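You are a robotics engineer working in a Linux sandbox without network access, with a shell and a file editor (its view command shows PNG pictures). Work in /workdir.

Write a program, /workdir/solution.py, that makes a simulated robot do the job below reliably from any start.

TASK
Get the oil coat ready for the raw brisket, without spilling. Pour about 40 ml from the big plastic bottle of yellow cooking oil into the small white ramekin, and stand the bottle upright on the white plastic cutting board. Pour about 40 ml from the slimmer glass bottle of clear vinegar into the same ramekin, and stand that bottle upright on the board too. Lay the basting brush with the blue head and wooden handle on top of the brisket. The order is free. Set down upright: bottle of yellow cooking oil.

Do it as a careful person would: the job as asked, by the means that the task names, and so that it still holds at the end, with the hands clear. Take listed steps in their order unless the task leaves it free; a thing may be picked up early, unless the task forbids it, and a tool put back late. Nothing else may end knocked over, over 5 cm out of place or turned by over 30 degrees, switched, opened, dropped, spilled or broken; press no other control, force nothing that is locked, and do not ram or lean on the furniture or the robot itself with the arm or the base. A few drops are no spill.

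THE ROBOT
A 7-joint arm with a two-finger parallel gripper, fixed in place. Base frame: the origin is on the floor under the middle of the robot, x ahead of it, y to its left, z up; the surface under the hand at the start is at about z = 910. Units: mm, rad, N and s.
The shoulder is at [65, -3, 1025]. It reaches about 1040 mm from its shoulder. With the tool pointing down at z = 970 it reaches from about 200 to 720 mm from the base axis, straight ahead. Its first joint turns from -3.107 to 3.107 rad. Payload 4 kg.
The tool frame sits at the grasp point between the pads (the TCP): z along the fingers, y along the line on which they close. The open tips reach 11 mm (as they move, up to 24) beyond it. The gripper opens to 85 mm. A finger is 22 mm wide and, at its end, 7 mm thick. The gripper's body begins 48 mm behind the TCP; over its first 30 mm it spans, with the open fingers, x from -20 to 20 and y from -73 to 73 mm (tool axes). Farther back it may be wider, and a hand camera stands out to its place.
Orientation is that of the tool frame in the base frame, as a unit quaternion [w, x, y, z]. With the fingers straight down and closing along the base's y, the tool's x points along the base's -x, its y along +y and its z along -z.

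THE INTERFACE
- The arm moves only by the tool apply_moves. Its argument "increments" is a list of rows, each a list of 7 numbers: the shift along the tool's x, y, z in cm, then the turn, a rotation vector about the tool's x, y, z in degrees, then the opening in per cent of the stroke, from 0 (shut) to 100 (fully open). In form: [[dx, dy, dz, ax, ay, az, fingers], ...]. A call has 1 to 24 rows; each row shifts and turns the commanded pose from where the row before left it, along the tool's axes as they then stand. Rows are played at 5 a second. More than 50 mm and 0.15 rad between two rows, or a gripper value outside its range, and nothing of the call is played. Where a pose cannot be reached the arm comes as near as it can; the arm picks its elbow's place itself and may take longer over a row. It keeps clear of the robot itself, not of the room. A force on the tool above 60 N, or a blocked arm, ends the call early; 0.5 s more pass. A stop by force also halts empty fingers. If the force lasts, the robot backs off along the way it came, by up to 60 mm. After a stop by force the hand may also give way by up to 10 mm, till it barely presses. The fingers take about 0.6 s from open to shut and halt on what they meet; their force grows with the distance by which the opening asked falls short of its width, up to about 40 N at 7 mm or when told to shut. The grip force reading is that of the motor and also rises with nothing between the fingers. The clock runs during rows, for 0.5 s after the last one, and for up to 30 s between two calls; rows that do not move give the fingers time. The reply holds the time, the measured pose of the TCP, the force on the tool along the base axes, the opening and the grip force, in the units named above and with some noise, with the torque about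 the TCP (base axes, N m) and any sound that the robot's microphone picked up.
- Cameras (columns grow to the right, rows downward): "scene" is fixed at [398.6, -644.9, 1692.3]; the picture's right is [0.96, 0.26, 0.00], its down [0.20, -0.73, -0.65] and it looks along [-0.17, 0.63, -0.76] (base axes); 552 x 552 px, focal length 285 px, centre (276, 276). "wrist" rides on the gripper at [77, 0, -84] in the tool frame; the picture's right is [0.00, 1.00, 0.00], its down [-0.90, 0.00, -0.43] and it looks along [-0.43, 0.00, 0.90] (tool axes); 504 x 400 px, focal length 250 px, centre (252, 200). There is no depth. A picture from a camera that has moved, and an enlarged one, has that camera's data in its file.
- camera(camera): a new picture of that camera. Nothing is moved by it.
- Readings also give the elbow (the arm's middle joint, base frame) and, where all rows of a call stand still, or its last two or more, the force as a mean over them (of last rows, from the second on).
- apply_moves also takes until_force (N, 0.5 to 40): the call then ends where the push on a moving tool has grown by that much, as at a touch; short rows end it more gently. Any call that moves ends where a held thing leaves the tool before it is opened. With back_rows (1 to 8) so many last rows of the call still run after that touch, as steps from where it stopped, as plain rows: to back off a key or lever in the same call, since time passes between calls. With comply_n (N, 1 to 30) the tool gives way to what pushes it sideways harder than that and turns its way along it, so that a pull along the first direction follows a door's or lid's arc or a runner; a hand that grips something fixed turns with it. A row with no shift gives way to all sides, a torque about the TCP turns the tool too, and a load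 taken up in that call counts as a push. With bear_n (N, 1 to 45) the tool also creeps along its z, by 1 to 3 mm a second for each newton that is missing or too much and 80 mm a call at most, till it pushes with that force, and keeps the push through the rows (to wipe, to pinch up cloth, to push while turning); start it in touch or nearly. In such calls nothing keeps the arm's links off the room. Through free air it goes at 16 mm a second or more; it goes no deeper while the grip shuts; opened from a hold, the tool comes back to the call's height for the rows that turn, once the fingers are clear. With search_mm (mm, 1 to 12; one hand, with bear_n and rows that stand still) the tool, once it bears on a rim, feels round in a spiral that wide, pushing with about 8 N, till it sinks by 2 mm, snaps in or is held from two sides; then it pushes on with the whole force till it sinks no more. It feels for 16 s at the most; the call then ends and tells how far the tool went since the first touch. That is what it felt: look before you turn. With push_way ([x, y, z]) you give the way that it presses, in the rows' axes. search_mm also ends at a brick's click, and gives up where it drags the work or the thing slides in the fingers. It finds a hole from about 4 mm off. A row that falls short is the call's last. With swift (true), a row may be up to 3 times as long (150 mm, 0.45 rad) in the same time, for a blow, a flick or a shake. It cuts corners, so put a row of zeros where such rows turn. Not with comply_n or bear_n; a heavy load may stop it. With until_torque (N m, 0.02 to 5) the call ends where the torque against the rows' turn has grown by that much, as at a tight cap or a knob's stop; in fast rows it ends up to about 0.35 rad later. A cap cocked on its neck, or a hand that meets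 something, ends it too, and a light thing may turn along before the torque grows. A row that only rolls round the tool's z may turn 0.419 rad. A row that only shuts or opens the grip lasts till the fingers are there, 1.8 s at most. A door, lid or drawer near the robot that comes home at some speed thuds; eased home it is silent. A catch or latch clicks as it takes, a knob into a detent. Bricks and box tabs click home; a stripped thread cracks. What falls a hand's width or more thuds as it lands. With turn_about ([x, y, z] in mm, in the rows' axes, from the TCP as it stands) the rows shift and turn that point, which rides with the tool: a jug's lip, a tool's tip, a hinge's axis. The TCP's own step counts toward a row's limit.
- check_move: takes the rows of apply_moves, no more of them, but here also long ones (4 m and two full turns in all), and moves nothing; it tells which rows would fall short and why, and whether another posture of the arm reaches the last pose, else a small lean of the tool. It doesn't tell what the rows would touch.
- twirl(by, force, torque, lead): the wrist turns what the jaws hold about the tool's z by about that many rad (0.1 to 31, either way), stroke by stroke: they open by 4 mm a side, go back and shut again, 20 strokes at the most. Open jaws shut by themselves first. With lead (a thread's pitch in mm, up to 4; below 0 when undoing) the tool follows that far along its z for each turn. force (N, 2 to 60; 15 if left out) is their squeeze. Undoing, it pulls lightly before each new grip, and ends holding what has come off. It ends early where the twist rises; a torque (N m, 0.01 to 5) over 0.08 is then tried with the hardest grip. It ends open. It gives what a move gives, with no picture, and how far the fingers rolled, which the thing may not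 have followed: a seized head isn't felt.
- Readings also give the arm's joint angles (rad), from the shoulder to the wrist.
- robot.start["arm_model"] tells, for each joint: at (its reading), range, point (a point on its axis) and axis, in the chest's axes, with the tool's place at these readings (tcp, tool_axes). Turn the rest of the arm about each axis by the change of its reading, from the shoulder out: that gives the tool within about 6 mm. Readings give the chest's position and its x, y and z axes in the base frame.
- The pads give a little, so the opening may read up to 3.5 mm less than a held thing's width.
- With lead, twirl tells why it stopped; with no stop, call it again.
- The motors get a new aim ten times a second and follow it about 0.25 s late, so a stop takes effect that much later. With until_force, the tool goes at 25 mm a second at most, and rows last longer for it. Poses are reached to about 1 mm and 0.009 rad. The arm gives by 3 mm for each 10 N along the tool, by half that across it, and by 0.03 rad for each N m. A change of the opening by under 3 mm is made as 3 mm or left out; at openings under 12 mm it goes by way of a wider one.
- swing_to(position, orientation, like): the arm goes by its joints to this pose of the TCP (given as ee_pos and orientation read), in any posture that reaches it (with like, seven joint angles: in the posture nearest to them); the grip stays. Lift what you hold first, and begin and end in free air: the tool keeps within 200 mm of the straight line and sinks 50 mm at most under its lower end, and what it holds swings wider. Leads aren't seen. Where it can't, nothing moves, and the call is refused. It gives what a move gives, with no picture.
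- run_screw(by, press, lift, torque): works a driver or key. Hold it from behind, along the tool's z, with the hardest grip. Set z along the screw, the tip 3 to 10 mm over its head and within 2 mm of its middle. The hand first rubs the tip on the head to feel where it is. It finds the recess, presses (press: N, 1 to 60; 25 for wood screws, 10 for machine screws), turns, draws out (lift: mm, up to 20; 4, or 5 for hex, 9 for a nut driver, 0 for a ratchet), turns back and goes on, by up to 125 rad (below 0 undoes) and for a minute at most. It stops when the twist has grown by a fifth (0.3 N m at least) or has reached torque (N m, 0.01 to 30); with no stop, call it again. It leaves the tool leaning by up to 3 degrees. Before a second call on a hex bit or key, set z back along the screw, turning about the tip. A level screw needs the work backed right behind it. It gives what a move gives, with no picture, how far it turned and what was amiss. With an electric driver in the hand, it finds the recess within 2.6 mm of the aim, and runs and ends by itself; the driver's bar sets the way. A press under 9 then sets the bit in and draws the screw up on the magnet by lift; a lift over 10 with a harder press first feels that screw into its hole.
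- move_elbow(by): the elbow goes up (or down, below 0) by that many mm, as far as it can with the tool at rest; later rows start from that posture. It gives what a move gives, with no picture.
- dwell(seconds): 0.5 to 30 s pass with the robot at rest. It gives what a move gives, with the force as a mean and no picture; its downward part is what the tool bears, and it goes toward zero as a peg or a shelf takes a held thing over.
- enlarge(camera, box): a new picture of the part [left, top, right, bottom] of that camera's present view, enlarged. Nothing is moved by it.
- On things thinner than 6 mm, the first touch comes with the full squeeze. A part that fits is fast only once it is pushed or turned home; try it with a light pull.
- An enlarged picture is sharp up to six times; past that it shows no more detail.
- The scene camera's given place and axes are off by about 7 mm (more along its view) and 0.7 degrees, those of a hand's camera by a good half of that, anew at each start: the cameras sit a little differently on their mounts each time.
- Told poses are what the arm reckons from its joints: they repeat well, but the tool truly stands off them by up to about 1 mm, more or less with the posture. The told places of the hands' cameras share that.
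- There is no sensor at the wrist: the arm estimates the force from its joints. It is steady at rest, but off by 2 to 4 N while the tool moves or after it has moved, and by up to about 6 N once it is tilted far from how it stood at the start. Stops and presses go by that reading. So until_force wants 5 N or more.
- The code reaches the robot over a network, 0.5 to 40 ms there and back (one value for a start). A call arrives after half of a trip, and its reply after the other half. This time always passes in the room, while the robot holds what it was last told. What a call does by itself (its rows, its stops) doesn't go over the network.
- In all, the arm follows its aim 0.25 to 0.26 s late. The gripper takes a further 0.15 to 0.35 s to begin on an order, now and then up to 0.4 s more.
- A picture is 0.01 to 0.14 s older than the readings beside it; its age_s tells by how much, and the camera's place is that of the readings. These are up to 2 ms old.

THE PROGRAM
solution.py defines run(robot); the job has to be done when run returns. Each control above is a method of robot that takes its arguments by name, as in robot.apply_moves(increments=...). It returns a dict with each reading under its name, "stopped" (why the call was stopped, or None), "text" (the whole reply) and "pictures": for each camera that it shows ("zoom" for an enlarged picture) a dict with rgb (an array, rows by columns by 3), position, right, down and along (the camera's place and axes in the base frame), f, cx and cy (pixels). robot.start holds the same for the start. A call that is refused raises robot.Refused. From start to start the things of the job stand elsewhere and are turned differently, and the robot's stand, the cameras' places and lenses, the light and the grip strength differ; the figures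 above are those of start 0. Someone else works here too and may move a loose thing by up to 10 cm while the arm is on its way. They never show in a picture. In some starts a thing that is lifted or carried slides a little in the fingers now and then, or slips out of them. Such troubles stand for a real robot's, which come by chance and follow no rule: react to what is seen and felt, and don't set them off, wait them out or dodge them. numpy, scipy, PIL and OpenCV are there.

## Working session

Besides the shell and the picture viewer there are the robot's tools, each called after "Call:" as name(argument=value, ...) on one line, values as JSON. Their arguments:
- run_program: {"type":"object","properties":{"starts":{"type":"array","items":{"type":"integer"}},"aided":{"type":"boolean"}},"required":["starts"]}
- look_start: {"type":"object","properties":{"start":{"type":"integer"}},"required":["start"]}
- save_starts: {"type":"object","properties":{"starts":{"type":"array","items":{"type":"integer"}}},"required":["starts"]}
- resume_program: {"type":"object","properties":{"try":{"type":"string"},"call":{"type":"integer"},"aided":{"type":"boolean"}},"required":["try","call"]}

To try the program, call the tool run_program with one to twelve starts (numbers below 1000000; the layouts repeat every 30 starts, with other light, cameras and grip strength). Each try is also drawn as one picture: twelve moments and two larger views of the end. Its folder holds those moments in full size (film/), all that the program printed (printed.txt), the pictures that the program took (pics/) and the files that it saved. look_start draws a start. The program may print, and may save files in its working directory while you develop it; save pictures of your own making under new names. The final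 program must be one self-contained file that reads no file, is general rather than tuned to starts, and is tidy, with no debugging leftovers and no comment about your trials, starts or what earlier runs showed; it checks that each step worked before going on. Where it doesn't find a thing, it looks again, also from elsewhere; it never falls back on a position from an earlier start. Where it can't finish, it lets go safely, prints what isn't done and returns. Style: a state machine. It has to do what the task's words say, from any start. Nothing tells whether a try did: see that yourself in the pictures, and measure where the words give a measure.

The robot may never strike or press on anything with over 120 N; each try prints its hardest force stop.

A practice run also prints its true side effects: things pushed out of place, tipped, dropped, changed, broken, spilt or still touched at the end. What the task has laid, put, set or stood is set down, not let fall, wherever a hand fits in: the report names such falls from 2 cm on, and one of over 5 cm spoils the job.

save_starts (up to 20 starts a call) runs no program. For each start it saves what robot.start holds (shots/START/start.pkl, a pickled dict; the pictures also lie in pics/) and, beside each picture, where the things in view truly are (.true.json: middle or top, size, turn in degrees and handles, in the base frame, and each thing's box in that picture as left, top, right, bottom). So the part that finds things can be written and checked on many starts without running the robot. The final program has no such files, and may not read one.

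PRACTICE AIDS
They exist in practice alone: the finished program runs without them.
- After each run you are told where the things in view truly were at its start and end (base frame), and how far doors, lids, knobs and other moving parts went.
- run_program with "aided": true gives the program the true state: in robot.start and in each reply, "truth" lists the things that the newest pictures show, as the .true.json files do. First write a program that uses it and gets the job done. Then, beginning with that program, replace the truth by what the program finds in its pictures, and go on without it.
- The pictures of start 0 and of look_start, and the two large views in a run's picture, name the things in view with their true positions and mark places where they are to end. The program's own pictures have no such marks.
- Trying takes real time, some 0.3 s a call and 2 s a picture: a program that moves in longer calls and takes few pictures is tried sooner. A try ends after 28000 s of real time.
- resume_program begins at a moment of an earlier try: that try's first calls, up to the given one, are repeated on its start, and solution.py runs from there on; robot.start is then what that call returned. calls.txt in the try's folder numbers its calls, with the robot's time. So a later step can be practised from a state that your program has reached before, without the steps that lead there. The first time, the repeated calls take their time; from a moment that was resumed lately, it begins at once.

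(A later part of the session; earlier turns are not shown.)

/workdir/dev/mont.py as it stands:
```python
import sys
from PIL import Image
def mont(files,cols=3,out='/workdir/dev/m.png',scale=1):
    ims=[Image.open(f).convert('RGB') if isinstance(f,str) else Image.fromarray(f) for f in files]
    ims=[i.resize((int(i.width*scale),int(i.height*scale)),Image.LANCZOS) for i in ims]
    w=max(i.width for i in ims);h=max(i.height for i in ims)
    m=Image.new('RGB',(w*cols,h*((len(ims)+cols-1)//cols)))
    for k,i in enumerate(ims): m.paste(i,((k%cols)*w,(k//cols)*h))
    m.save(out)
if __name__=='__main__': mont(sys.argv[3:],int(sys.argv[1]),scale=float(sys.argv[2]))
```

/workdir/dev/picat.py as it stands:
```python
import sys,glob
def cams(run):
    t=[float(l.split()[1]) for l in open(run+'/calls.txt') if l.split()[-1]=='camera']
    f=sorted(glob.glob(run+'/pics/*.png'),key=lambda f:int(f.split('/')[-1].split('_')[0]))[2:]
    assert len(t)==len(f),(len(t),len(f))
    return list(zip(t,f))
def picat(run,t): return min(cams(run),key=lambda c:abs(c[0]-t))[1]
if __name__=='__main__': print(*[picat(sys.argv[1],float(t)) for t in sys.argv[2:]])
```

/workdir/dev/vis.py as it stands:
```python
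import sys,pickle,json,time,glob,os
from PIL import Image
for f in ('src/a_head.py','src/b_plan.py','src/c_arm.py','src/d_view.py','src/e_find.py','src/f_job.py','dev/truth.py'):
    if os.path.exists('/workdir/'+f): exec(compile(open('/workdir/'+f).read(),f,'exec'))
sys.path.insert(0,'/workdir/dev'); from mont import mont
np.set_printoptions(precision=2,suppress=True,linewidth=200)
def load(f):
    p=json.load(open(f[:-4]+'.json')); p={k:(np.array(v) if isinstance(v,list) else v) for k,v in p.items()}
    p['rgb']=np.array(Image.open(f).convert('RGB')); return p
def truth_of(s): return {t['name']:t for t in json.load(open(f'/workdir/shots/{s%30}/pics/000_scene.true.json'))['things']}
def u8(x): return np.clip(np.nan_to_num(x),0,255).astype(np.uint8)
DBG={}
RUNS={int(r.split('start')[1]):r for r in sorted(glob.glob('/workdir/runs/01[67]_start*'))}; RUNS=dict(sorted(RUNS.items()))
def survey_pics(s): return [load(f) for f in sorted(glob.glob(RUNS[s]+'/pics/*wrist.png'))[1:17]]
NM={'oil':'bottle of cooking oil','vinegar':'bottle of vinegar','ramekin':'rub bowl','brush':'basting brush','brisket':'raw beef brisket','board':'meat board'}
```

```bash
cd /workdir; python3 dev/mont.py 2 1.2 runs/029_start16/pics/248_wrist.png runs/029_start16/pics/259_wrist.png runs/029_start16/pics/323_wrist.png $(python3 dev/picat.py runs/029_start4 463); grep "   swing" runs/029_start16/log.txt | awk '$NF>235 && $NF<265'
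```

```text
   swing [0.78, 0.62, 0.05, 0.94, 0.25, 0.88, -2.07] off 0.02 t 243.0
   swing [0.65, 0.69, 0.0, 0.84, -0.21, 1.45, -2.21] off 0.02 t 245.4
   swing [0.62, 0.31, 0.12, 1.0, -0.16, 1.54, -2.2] off 0.0 t 258.5
   swing [-0.47, 0.14, 0.0, 1.53, -0.1, 1.23, -2.75] off 0.05 t 262.0
```

View /workdir/dev/m.png

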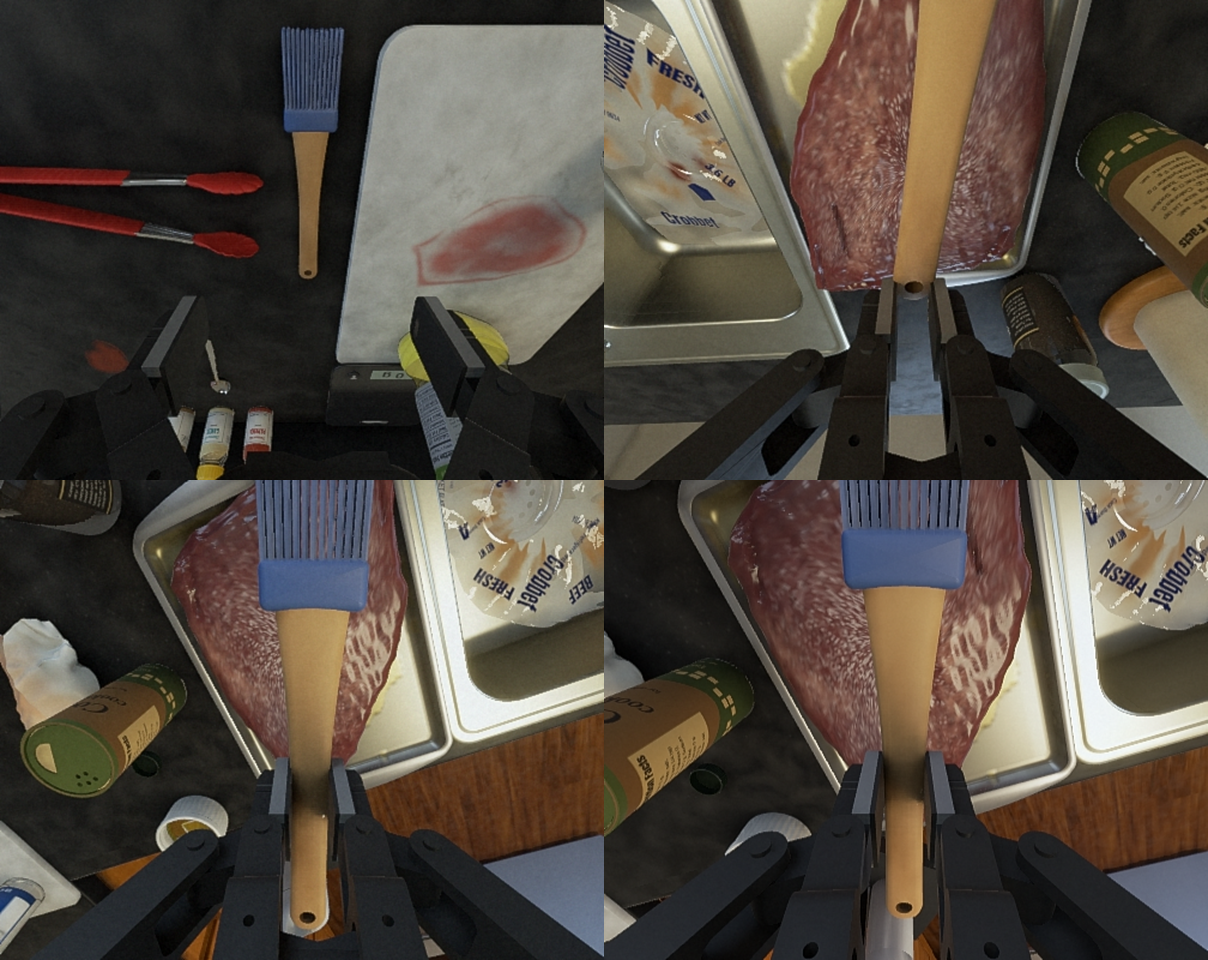

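```bash
cd /workdir; for r in runs/02[4-9]_*; do [ -f $r/log.txt ] || continue; echo "$r: $(awk '/== pick_brush/{f=1} /== survey/{f=0} f&&/brush grip/{sub(/.*\]\), /,""); printf "| %s ",$0} f&&/touch/{printf "T%s ",$(NF-3)} f&&/fingers 0/{printf "gap %s z %s ",$4,$(NF-2)} f&&/!!/{printf "%s ",$3} /TRUTH basting/{sub(/.*brush/,""); printf "TR%s ",$0}' $r/log.txt | sed 's/cpu [0-9.]*//g' | cut -c1-330)"; done
```

```text
runs/024_start25: 
runs/024_start3: 
runs/025_start19: 
runs/025_start2: 
runs/026_start13: | [0.0, 0.26, -0.97])  gap 17.3 z 938.1] Lost('the TR [650. 400. 916.] -> [650. 390. 916.] tilt 0 at 351.7 | [0.0, 0.26, -0.97])  gap 16.3 z 937.4] TR [ 603. -132. 1086.] -> [ 638. -133.  959.] tilt 2 at 457.2 
runs/026_start22: 
runs/026_start5: | [0.0, 0.0, -1.0])  gap 16.9 z 934.9] TR [ 537. -226. 1094.] -> [ 537. -226.  958.] tilt 1 at 404.2 
runs/026_start8: 
runs/028_start14: | [0.0, 0.26, -0.97])  T] gap 16.8 z 937.3] TR [ 604. -214. 1088.] -> [ 636. -225.  958.] tilt 1 at 440.0 
runs/028_start19: | [0.0, 0.0, -1.0])  T934.9] gap 17.6 z 937.1] TR [ 587. -226. 1091.] -> [ 587. -226.  958.] tilt 1 at 306.9 
runs/028_start2: | [0.17, -0.2, -0.97])  gap 16.8 z 937.7] Lost('the TR [ 739. -165.  916.] -> [ 723. -204.  916.] tilt 0 at 283.6 | [0.2, -0.17, -0.97])  gap 19.5 z 938.2] TR [ 218. -362. 1089.] -> [ 226. -395.  958.] tilt 1 at 374.2 
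runs/028_start22: | [0.0, 0.0, -1.0])  gap 17.3 z 935.3] TR [ 492. -176. 1093.] -> [ 489. -178.  958.] tilt 1 at 316.5 
runs/028_start4: | [-0.0, 0.0, -1.0])  gap 16.5 z 934.5] T980.4] TR [ 613.  217. 1087.] -> [611. 218. 958.] tilt 1 at 599.2 
runs/028_start8: | [0.0, 0.0, -1.0])  T932.4] gap 17.1 z 934.9] TR [ 491. -176. 1095.] -> [ 491. -180.  958.] tilt 2 at 582.0 
runs/029_start11: | [0.0, 0.0, -1.0])  gap 17.2 z 935.8] T988.1] T986.5] TR [ 193. -579. 1090.] -> [ 193. -577.  958.] tilt 1 at 434.0 
runs/029_start14: | [0.14, 0.0, -0.99])  T] gap 15.7 z 939.8] Lost('the TR [650. 300. 916.] -> [656. 301. 916.] tilt 0 at 374.1 | [0.0, 0.26, -0.97])  gap 16.5 z 937.4] TR [ 604. -215. 1088.] -> [ 636. -226.  958.] tilt 1 at 454.8 
runs/029_start16: | [0.0, 0.26, -0.97])  T935.3] gap 14.8 z 937.8] TR [ 372. -157. 1089.] -> [ 405. -161.  957.] tilt 7 at 284.0 | [-0.0, 0.0, -1.0])  T967.7] T970.2] T] gap 16.7 z 972.9] TR [ 498. -178. 1150.] -> [ 494. -176.  958.] tilt 1 at 379.3 
runs/029_start28: | [0.18, 0.18, -0.97])  gap 16.8 z 937.3] T990.9] T988.5] T986.3] TR [ 352. -298. 1084.] -> [ 365. -326.  958.] tilt 1 at 313.2 
runs/029_start4: | [-0.0, 0.0, -1.0])  gap 16.8 z 935.2] TR [ 612.  216. 1092.] -> [613. 217. 958.] tilt 1 at 476.9 
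runs/029_start8: | [0.0, 0.0, -1.0])  T932.8] gap 17.1 z 934.6] TR [ 491. -176. 1095.] -> [ 489. -178.  958.] tilt 1 at 427.6 
```

```bash
cd /workdir; for s in 4 8 14 11 16 28; do echo "-- $s"; grep -v "   swing\|   t \|   ring \|find_" runs/029_start$s/log.txt | sed 's/array(//g' | awk '/grip vinegar/{v=1} /== pick_brush/{v=0} v&&/hold ring|!!|fingers 0|pour az|mount/' | cut -c1-175 | head -14; done
```

```text
-- 4
   fingers 0 gap 63.3 tcp [ 206.9  363.6 1035.7] t 158.7
!! grasp Slid("the vinegar's neck is not where it should be in the hand") 165.3
   mount [2.  2.3 9.1] [-0.1  0.2 -2.7] 0.91
   pour az [115.  13.] 1 100.0 gap [34.1] legs 1 cpu 0.0
   fingers 0 gap 63.3 tcp [ 206.1  365.1 1035.3] t 253.7
   hold ring [89.7  0.  -2. ] like 0.95 upright [-0. -0.] bias [0. 0. 0.] gap 63.3 tilt 0.11 true ([-9.3, -0.5, -4.6]), 0) t 255.2
   pour az [115.  13.] 1 100.0 gap [34.] legs 1 cpu 0.0
   hold ring [89.7  0.  -2. ] like 0.82 upright [-0. -0.] bias [0. 0. 0.] gap 63.3 tilt 51.53 true ([-9.1, -0.4, -4.7]), 52) t 259.0
   hold ring [89.7  0.  -2. ] like 0.72 upright [-0. -0.] bias [0. 0. 0.] gap 63.3 tilt 73.9 true ([-9.4,  0.1, -4.4]), 74) t 264.0
   hold ring [89.7  0.  -2. ] like 0.82 upright [-0. -0.] bias [0. 0. 0.] gap 63.3 tilt 52.2 true ([-8.6,  0.3, -3.8]), 52) t 306.1
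   mount [3.  1.4 8.5] [ 0.6  0.2 -3.7] 0.9
!! choose Trouble('something is not in sight or cannot be got at') 371.0
   mount [1.9 2.2 8.2] [ 0.3 -1.3 -4.4] 0.92
-- 8
   fingers 0 gap 65.2 tcp [ 341.8  316.5 1037.6] t 175.1
   hold ring [89.4  0.  -2. ] like 0.95 upright [-0. -0.] bias [0. 0. 0.] gap 65.2 tilt 0.0 true ([-10.7,   0.4,  -2.6]), 1) t 176.6
   pour az [-35.  13.] 1 100.0 gap [33.9] legs 4 cpu 0.4
   hold ring [85.5  1.2 -0.8] like 0.29 upright [-0.8 -0.8] bias [0. 0. 0.] gap 64.4 tilt 52.5 true ([-14. ,   0.3,  -3. ]), 52) t 187.6
   hold ring [ 82.3  -5.  -23. ] like 0.52 upright [14.3  3.5] bias [0. 0. 0.] gap 64.1 tilt 66.85 true ([-13.8,   0.4,   0.3]), 67) t 193.3
!! pour Trouble('the level in the ramekin cannot be read') 205.6
   hold ring [ 82.3  -5.  -23. ] like 0.91 upright [14.3  3.5] bias [0. 0. 0.] gap 64.1 tilt 52.21 true ([-13.8,   0.8,   0.8]), 53) t 205.6
   hold ring [ 82.3  -5.  -23. ] like 0.89 upright [14.3  3.5] bias [0. 0. 0.] gap 64.1 tilt 0.18 true ([-13.6,   1.1,  -0. ]), 1) t 215.4
   mount [0.5 1.9 3.8] [0.2 2.2 0.3] 0.82
   pour az [-40.  13.] 1 100.0 gap [34.1] legs 3 cpu 0.4
   fingers 0 gap 63.5 tcp [ 285.8  480.4 1049.4] t 307.1
   hold ring [88.7  0.  -2. ] like 0.97 upright [-0. -0.] bias [0. 0. 0.] gap 63.5 tilt 0.18 true ([-11.2,  -0.1,  -0.8]), 0) t 308.8
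   pour az [-40.  13.] 1 100.0 gap [33.7] legs 2 cpu 0.3
   hold ring [88.7  0.  -2. ] like 0.76 upright [-0. -0.] bias [0. 0. 0.] gap 63.2 tilt 51.8 true ([-12.3,  -0.3,  -1.4]), 52) t 320.4
-- 14
   fingers 0 gap 25.5 tcp [ 485.   266.5 1139.5] t 78.3
   pour az [-65.   0.] -1 100.0 gap [21.] legs 2 cpu 0.0
   fingers 0 gap 83.2 tcp [ 535.5  151.4 1122.6] t 118.3
   hold ring [61.1  0.   3. ] like 0.91 upright [-0. -0.] bias [-0.5  1.7  2.4] gap 83.2 tilt 0.0 true ([-70.3,  -0.3,   4. ]), 0) t 119.8
   pour az [-65.   0.] -1 100.0 gap [21.6] legs 2 cpu 0.0
   hold ring [57.6 10.  -4. ] like 0.3 upright [ 5.8 -6.5] bias [-0.5  1.7  2.4] gap 80.4 tilt 59.23 true ([-74.4,  -6.5,   9.3]), 58) t 127.2
   hold ring [57.6 10.  -4. ] like 0.67 upright [ 5.8 -6.5] bias [-0.5  1.7  2.4] gap 80.4 tilt 87.22 true ([-74.4,  -6.9,   8.7]), 86) t 134.4
   hold ring [57.6 10.  -4. ] like 0.81 upright [ 5.8 -6.5] bias [-0.5  1.7  2.4] gap 80.4 tilt 65.17 true ([-74.8,  -6.4,   8.8]), 64) t 209.7
   hold ring [54.5  9.   2.9] like 0.56 upright [ 0.  -6.1] bias [-0.5  1.7  2.4] gap 80.1 tilt 5.89 true ([-74.8,  -6. ,   9.2]), 4) t 217.1
   hold ring [54.5  9.   2.9] like 0.86 upright [ 0.  -6.1] bias [-0.5  1.7  2.4] gap 80.1 tilt 0.07 true ([-74.9,  -6.1,   9.9]), 2) t 219.1
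   pour az [-50.  13.] 1 100.0 gap [16.] legs 3 cpu 3.0
   fingers 0 gap 65.2 tcp [ 569.9  553.3 1046.9] t 243.5
   hold ring [89.5  0.  -2. ] like 0.94 upright [-0. -0.] bias [0.4 1.1 2.2] gap 65.2 tilt 0.08 true ([-9.3, -0.2, -2.5]), 0) t 245.1
   pour az [-50.  13.] 1 100.0 gap [16.] legs 3 cpu 3.1
-- 11
   fingers 0 gap 25.2 tcp [ 383.9 -120.1 1140.1] t 108.8
   pour az [-85.   0.] 1 100.0 gap [17.6] legs 2 cpu 0.0
   fingers 0 gap 82.8 tcp [ 669.3  104.8 1134.8] t 145.9
   hold ring [61.2  0.   3. ] like 0.93 upright [-0. -0.] bias [-0.4 -0.9  1.8] gap 82.8 tilt 0.0 true ([-70.6,  -0.1,   3.7]), 0) t 147.5
   pour az [-85.   0.] 1 100.0 gap [17.2] legs 2 cpu 0.0
   hold ring [59.  -6.6  1.6] like 0.48 upright [1.1 4.2] bias [-0.4 -0.9  1.8] gap 81.1 tilt 60.35 true ([-72.7,   4.7,   5.9]), 59) t 156.8
   hold ring [59.  -6.6  1.6] like 0.83 upright [1.1 4.2] bias [-0.4 -0.9  1.8] gap 81.1 tilt 86.68 true ([-72.7,   5. ,   6.6]), 86) t 163.6
   hold ring [59.  -6.6  1.6] like 0.93 upright [1.1 4.2] bias [-0.4 -0.9  1.8] gap 80.8 tilt 65.25 true ([-73.6,   5.2,   7.1]), 64) t 190.0
   hold ring [58.9 -7.4  1.4] like 0.73 upright [1.3 4.8] bias [-0.4 -0.9  1.8] gap 80.8 tilt 0.3 true ([-74.3,   4.6,   6.8]), 1) t 199.3
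   pour az [-80.  13.] 1 100.0 gap [34.] legs 1 cpu 0.0
   fingers 0 gap 65.2 tcp [ 463.   -15.9 1048. ] t 220.5
!! grasp Slid("the vinegar's neck is not where it should be in the hand") 226.9
   mount [ 3.6 -4.6 -3.7] [ 0.7 -0.6 -2. ] 0.85
   pour az [-80.  13.] 1 100.0 gap [31.7] legs 1 cpu 0.0
-- 16
   fingers 0 gap 65.2 tcp [ 341.3  315.2 1037.1] t 161.6
   hold ring [89.4  0.  -2. ] like 0.99 upright [-0. -0.] bias [-0.1  2.2  0.5] gap 65.2 tilt 0.0 true ([-9.8, -0.4, -1.5]), 0) t 163.2
   pour az [-50.  13.] 1 100.0 gap [33.5] legs 3 cpu 0.4
   hold ring [89.4  0.  -2. ] like 0.88 upright [-0. -0.] bias [-0.1  2.2  0.5] gap 65.2 tilt 51.7 true ([-10. ,   0.3,  -2. ]), 52) t 173.6
   hold ring [89.4  0.  -2. ] like 0.88 upright [-0. -0.] bias [-0.1  2.2  0.5] gap 65.2 tilt 73.74 true ([-10. ,   0.6,  -2.3]), 74) t 178.6
   hold ring [89.4  0.  -2. ] like 0.88 upright [-0. -0.] bias [-0.1  2.2  0.5] gap 65.2 tilt 52.0 true ([-10.2,   0.8,  -2.3]), 52) t 213.5
   hold ring [89.4  0.  -2. ] like 0.97 upright [-0. -0.] bias [-0.1  2.2  0.5] gap 65.2 tilt 0.08 true ([-9.7, -0.5, -2.3]), 1) t 223.2
-- 28
   fingers 0 gap 65.3 tcp [ 608.   117.1 1034.2] t 203.1
   hold ring [89.5  0.  -2. ] like 0.95 upright [-0. -0.] bias [ 0.2 -1.  -0.9] gap 65.3 tilt 0.0 true ([-7.9, -0.3, -6.4]), 0) t 204.7
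   pour az [-55.  13.] 1 100.0 gap [32.5] legs 1 cpu 0.0
   hold ring [89.5  0.  -2. ] like 0.85 upright [-0. -0.] bias [ 0.2 -1.  -0.9] gap 65.3 tilt 51.69 true ([-7.2,  0.1, -6.2]), 51) t 208.5
   hold ring [89.5  0.  -2. ] like 0.82 upright [-0. -0.] bias [ 0.2 -1.  -0.9] gap 65.3 tilt 73.92 true ([-7.5,  0.5, -6.9]), 74) t 213.5
   hold ring [89.5  0.  -2. ] like 0.86 upright [-0. -0.] bias [ 0.2 -1.  -0.9] gap 65.3 tilt 52.13 true ([-7.6, -0.1, -6.8]), 52) t 249.8
   hold ring [89.5  0.  -2. ] like 0.9 upright [-0. -0.] bias [ 0.2 -1.  -0.9] gap 65.3 tilt 0.26 true ([-8.1,  0.2, -7.1]), 0) t 254.8
```

```bash
cd /workdir; grep "^   t " runs/029_start14/log.txt | awk '$2<210' | awk 'NR%6==0{print $2,$4,$6,$8,$12}' | paste - - - ; echo; grep "^   t " runs/029_start8/log.txt | awk '$2>190 && $2<206{print $2,$4,$6,$8,$12}' | paste - - -;  echo; for s in 4 8 14 11 16 28; do echo "-- $s"; grep "^   t " runs/029_start$s/log.txt | awk '{if($6=="None")n++; k++} END{print k,n}'; done; python3 dev/mont.py 3 0.8 $(python3 dev/picat.py runs/029_start4 158.8 160.3) $(python3 dev/picat.py runs/029_start11 220.6 222.2) $(python3 dev/picat.py runs/029_start8 196) $(python3 dev/picat.py runs/029_start14 170)
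```

```text
141.7 89.58 13.7 0.65 0.67	148.1 90.58 12.97 0.64 0.67	154.3 91.4 14.87 0.56 0.67
160.5 92.43 13.74 0.62 0.69	166.8 93.43 13.97 0.75 0.67	173.1 94.49 13.42 0.69 0.67
179.5 95.03 13.0 0.7 0.68	185.7 96.06 12.83 0.72 0.68	191.8 96.86 12.36 0.76 0.66
197.9 97.52 21.6 0.61 0.67	206.6 92.84 40.81 0.99 0.69	

197.2 73.92 None 0.12 0.52	198.1 73.92 None 0.13 0.95	198.8 73.92 None 0.12 0.95
199.7 73.92 None 0.13 0.95	200.4 73.92 None 0.13 0.95	201.2 73.92 None 0.12 0.95
202.0 73.92 None 0.13 0.95	202.8 73.92 None 0.13 0.95	

-- 4
59 
-- 8
79 8
-- 14
125 
-- 11
72 
-- 16
58 
-- 28
65 
```

View /workdir/dev/m.png

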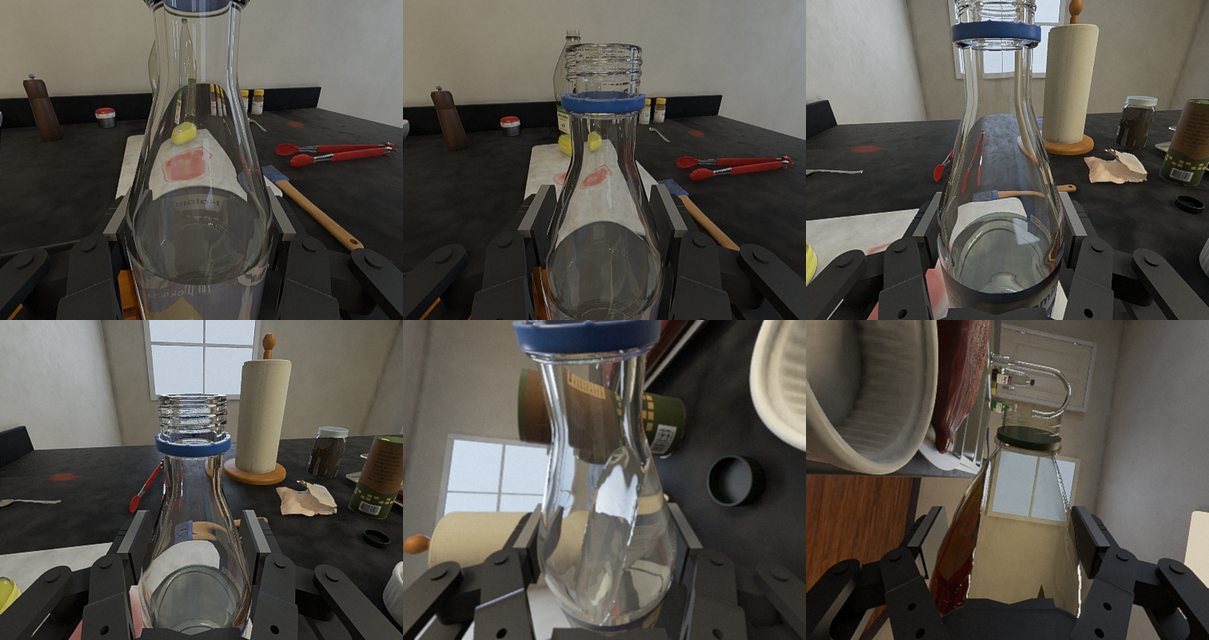

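```bash
cd /workdir; cat dev/t32.py; cat dev/ed.py; cat dev/base.py | head -40
```

```text
exec(open('/workdir/dev/vis.py').read())
from picat import cams
np.set_printoptions(precision=1)
which=os.environ.get('B','oil vinegar').split()
class O: pass
for run in sys.argv[1:]:
  D=pickle.load(open(run+'/looks.pkl','rb')); C=cams(run); print(run,end=''); hold=None; n=0
  for i,d in enumerate(D[:len(C)]):
    nxt=D[i+1] if i+1<len(D) else d
    if abs(d['axes'][2,2])>0.69: hold=None; continue
    first=d['state']=='grasp' and d['bottle'] is None and nxt['bottle'] is not None
    if not first and (d['bottle'] is None or hold is None): hold=None; continue
    n+=1
    if d['state']=='pour' and nxt['state']=='pour' and D[i-2]['state']=='pour' and n%25: continue
    if first: hold=SideHold(OIL if nxt['bottle']=='oil' else VINEGAR); out=[]
    if hold.bottle.name not in which: continue
    v=View(load(C[i][1]),d['mount'],d['balance'])
    b=hold.bottle; c,_,tilt=d['truth'][NM[b.name]]; mid=d['axes'].T@(c-d['tcp'])
    if first:
        hold.ring[0]=mid[0]+b.ring_height-b.height/2; hold.view=v; r=find_held_ring(v,hold,d['tcp'],d['axes']); m0=mid-hold.point(b.height/2)
        if r is not None and np.linalg.norm(r-hold.ring)<11: hold.bias=r-hold.ring
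        print('\n ',b.name[:3],d['t'],'bias',None if r is None else r-hold.ring,end=': '); continue
    j=O(); j.hold=hold; j.arm=O(); j.arm.gap=50; j.arm.tcp=d['tcp']; j.arm.axes=d['axes']; lk=ring_likeness(v,hold,d['tcp'],d['axes'])
    try: hold.ring=Job.ring_in_hand(j,v)
    except Slid: print('SLID(%.2f)'%lk,end=' '); continue
    print('%.0f/%.0f(e%.0f,%.0f L%.2f%s)'%(*np.degrees(hold.upright()),np.degrees(np.arccos(min(1,(d['axes']@hold.axis())[2])))-tilt,(hold.point(b.height/2)+m0-mid)[0],lk,'*'*(hold.view is v)),end=' ')
  print()
def sub(f,a,b):
    s=open(f).read(); assert s.count(a)==1,(f,s.count(a),a); open(f,'w').write(s.replace(a,b))
def block(f,a,b,new):
    s=open(f).read(); assert s.count(a)==1,(f,a); i=s.index(a); j=s.index(b,i+1) if b else len(s); open(f,'w').write(s[:i]+new+s[j:])
A,B,C,D,E,F=(f'/workdir/src/{n}.py' for n in ('a_head','b_plan','c_arm','d_view','e_find','f_job'))
import numpy as np, cv2, time
from scipy.spatial.transform import Rotation as Rot
def R_of(q): return Rot.from_quat([q[1],q[2],q[3],q[0]]).as_matrix()
def quat(R):
    q=Rot.from_matrix(R).as_quat(); return [float(q[3]),float(q[0]),float(q[1]),float(q[2])]
def rv(v): return Rot.from_rotvec(v).as_matrix()
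def unit(v): v=np.asarray(v,float); return v/np.linalg.norm(v)
def side_R(az,pitch,flip=False):
    z=np.array([np.cos(az)*np.cos(pitch),np.sin(az)*np.cos(pitch),-np.sin(pitch)])
    x=np.array([np.cos(az)*np.sin(pitch),np.sin(az)*np.sin(pitch),np.cos(pitch)])
    if flip: x=-x
    return np.column_stack([x,np.cross(z,x),z])
CAM=np.array([77,0,-84.])
class A:
    def __init__(s,robot):
        s.r=robot; s.last=robot.start; s.grip=100; s.sync()
    def sync(s):
        s.p=np.array(s.last['ee_pos']); s.R=R_of(s.last['orientation'])
    def rows(s,poses,step=40,ang=0.12):
        rows=[];p,R=s.p,s.R
        for (p1,R1) in poses:
            w=Rot.from_matrix(R.T@R1).as_rotvec()
            n=max(1,int(np.ceil(max(np.linalg.norm(p1-p)/step,np.linalg.norm(w)/ang))))
            d=(p1-p)/n
            for i in range(n):
                rows.append([*map(float,R.T@d/10),*map(float,np.degrees(w/n)),float(s.grip)])
                R=R@rv(w/n)
            p,R=np.array(p1,float),R1
        return rows,p,R
    def go(s,poses,step=40,ang=0.12,**kw):
        rows,p,R=s.rows(poses,step,ang)
        for i in range(0,len(rows),24):
            s.last=s.r.apply_moves(increments=rows[i:i+24],**kw)
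            if s.last['stopped'] or any('out of reach' in k for k in s.last):
                print('stopped',s.last['stopped'],[v for k,v in s.last.items() if 'reach' in k]); s.sync(); return s.last
        s.p,s.R=p,R
        return s.last
    def err(s):
        return np.round(np.array(s.last['ee_pos'])-s.p,1),np.round(np.degrees(Rot.from_matrix(R_of(s.last['orientation'])@s.R.T).as_rotvec()),2)
    def swing(s,p,R,like=None):
```

```bash
cd /workdir; for r in runs/02[4-9]_*; do [ -f $r/log.txt ] || continue; echo -n "$(grep errors $r/log.txt | sed 's/.*float64(\([0-9.]*\))) laid \(.\).*/\1\2/' | tr '\n' ' ') | "; done; echo; grep -h "find_brush" runs/029*/log.txt | awk '{print $(NF-2)"/"$NF}' | tr '\n' ' '
```

```text
953.0F 954.0F 953.0F 953.0F  | 953.0F 953.0F 953.0F 954.0F  | 951.0F 951.0F 952.0F 952.0F  | 955.0F 956.0F 958.0F 954.0F  | 952.0F 952.0F 953.0F 949.0F  | 954.0F  | 954.0F 954.0F 960.0T  | 956.0F 956.0F 957.0F 956.0F  | 953.0F 953.0F 959.0T  | 951.0F 958.0T  | 955.0F 955.0F 962.0T  | 954.0F 959.0T  | 952.0F 956.0F 948.0F 960.0T  | 956.0F 957.0F 957.0F 956.0F 956.0F 967.0T  | 954.0F 952.0F 958.0T  | 953.0F 953.0F 960.0T  | 954.0F 970.0F 962.0T  | 953.0F 959.0T  | 953.0F 953.0F 955.0F 954.0F 960.0T 960.0T  | 956.0F 956.0F 961.0T  | 
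0.09/0.7 0.64/2.6 0.09/0.7 0.66/2.5 0.45/0.4 0.52/0.7 0.25/2.5 0.11/0.7 0.51/2.6 0.45/0.4 0.11/0.6 0.64/2.5 0.47/0.4 0.54/0.7 0.23/2.8 0.09/0.7 0.66/2.5 0.48/0.4 0.42/0.6 0.26/2.5 0.32/0.4 0.53/0.7 0.2/2.5 0.08/0.8 0.65/2.7 0.46/0.4 0.48/0.7 0.27/2.4 0.11/0.7 0.49/2.6 0.11/0.6 0.65/2.4 0.09/0.7 0.63/2.4 0.11/0.7 0.65/2.5 0.47/0.5 0.55/0.6 0.24/2.3 0.54/0.8 0.26/2.6 0.09/0.8 0.58/2.6 0.08/0.6 0.65/2.4 0.45/0.4 0.5/0.7 0.22/2.6 
```

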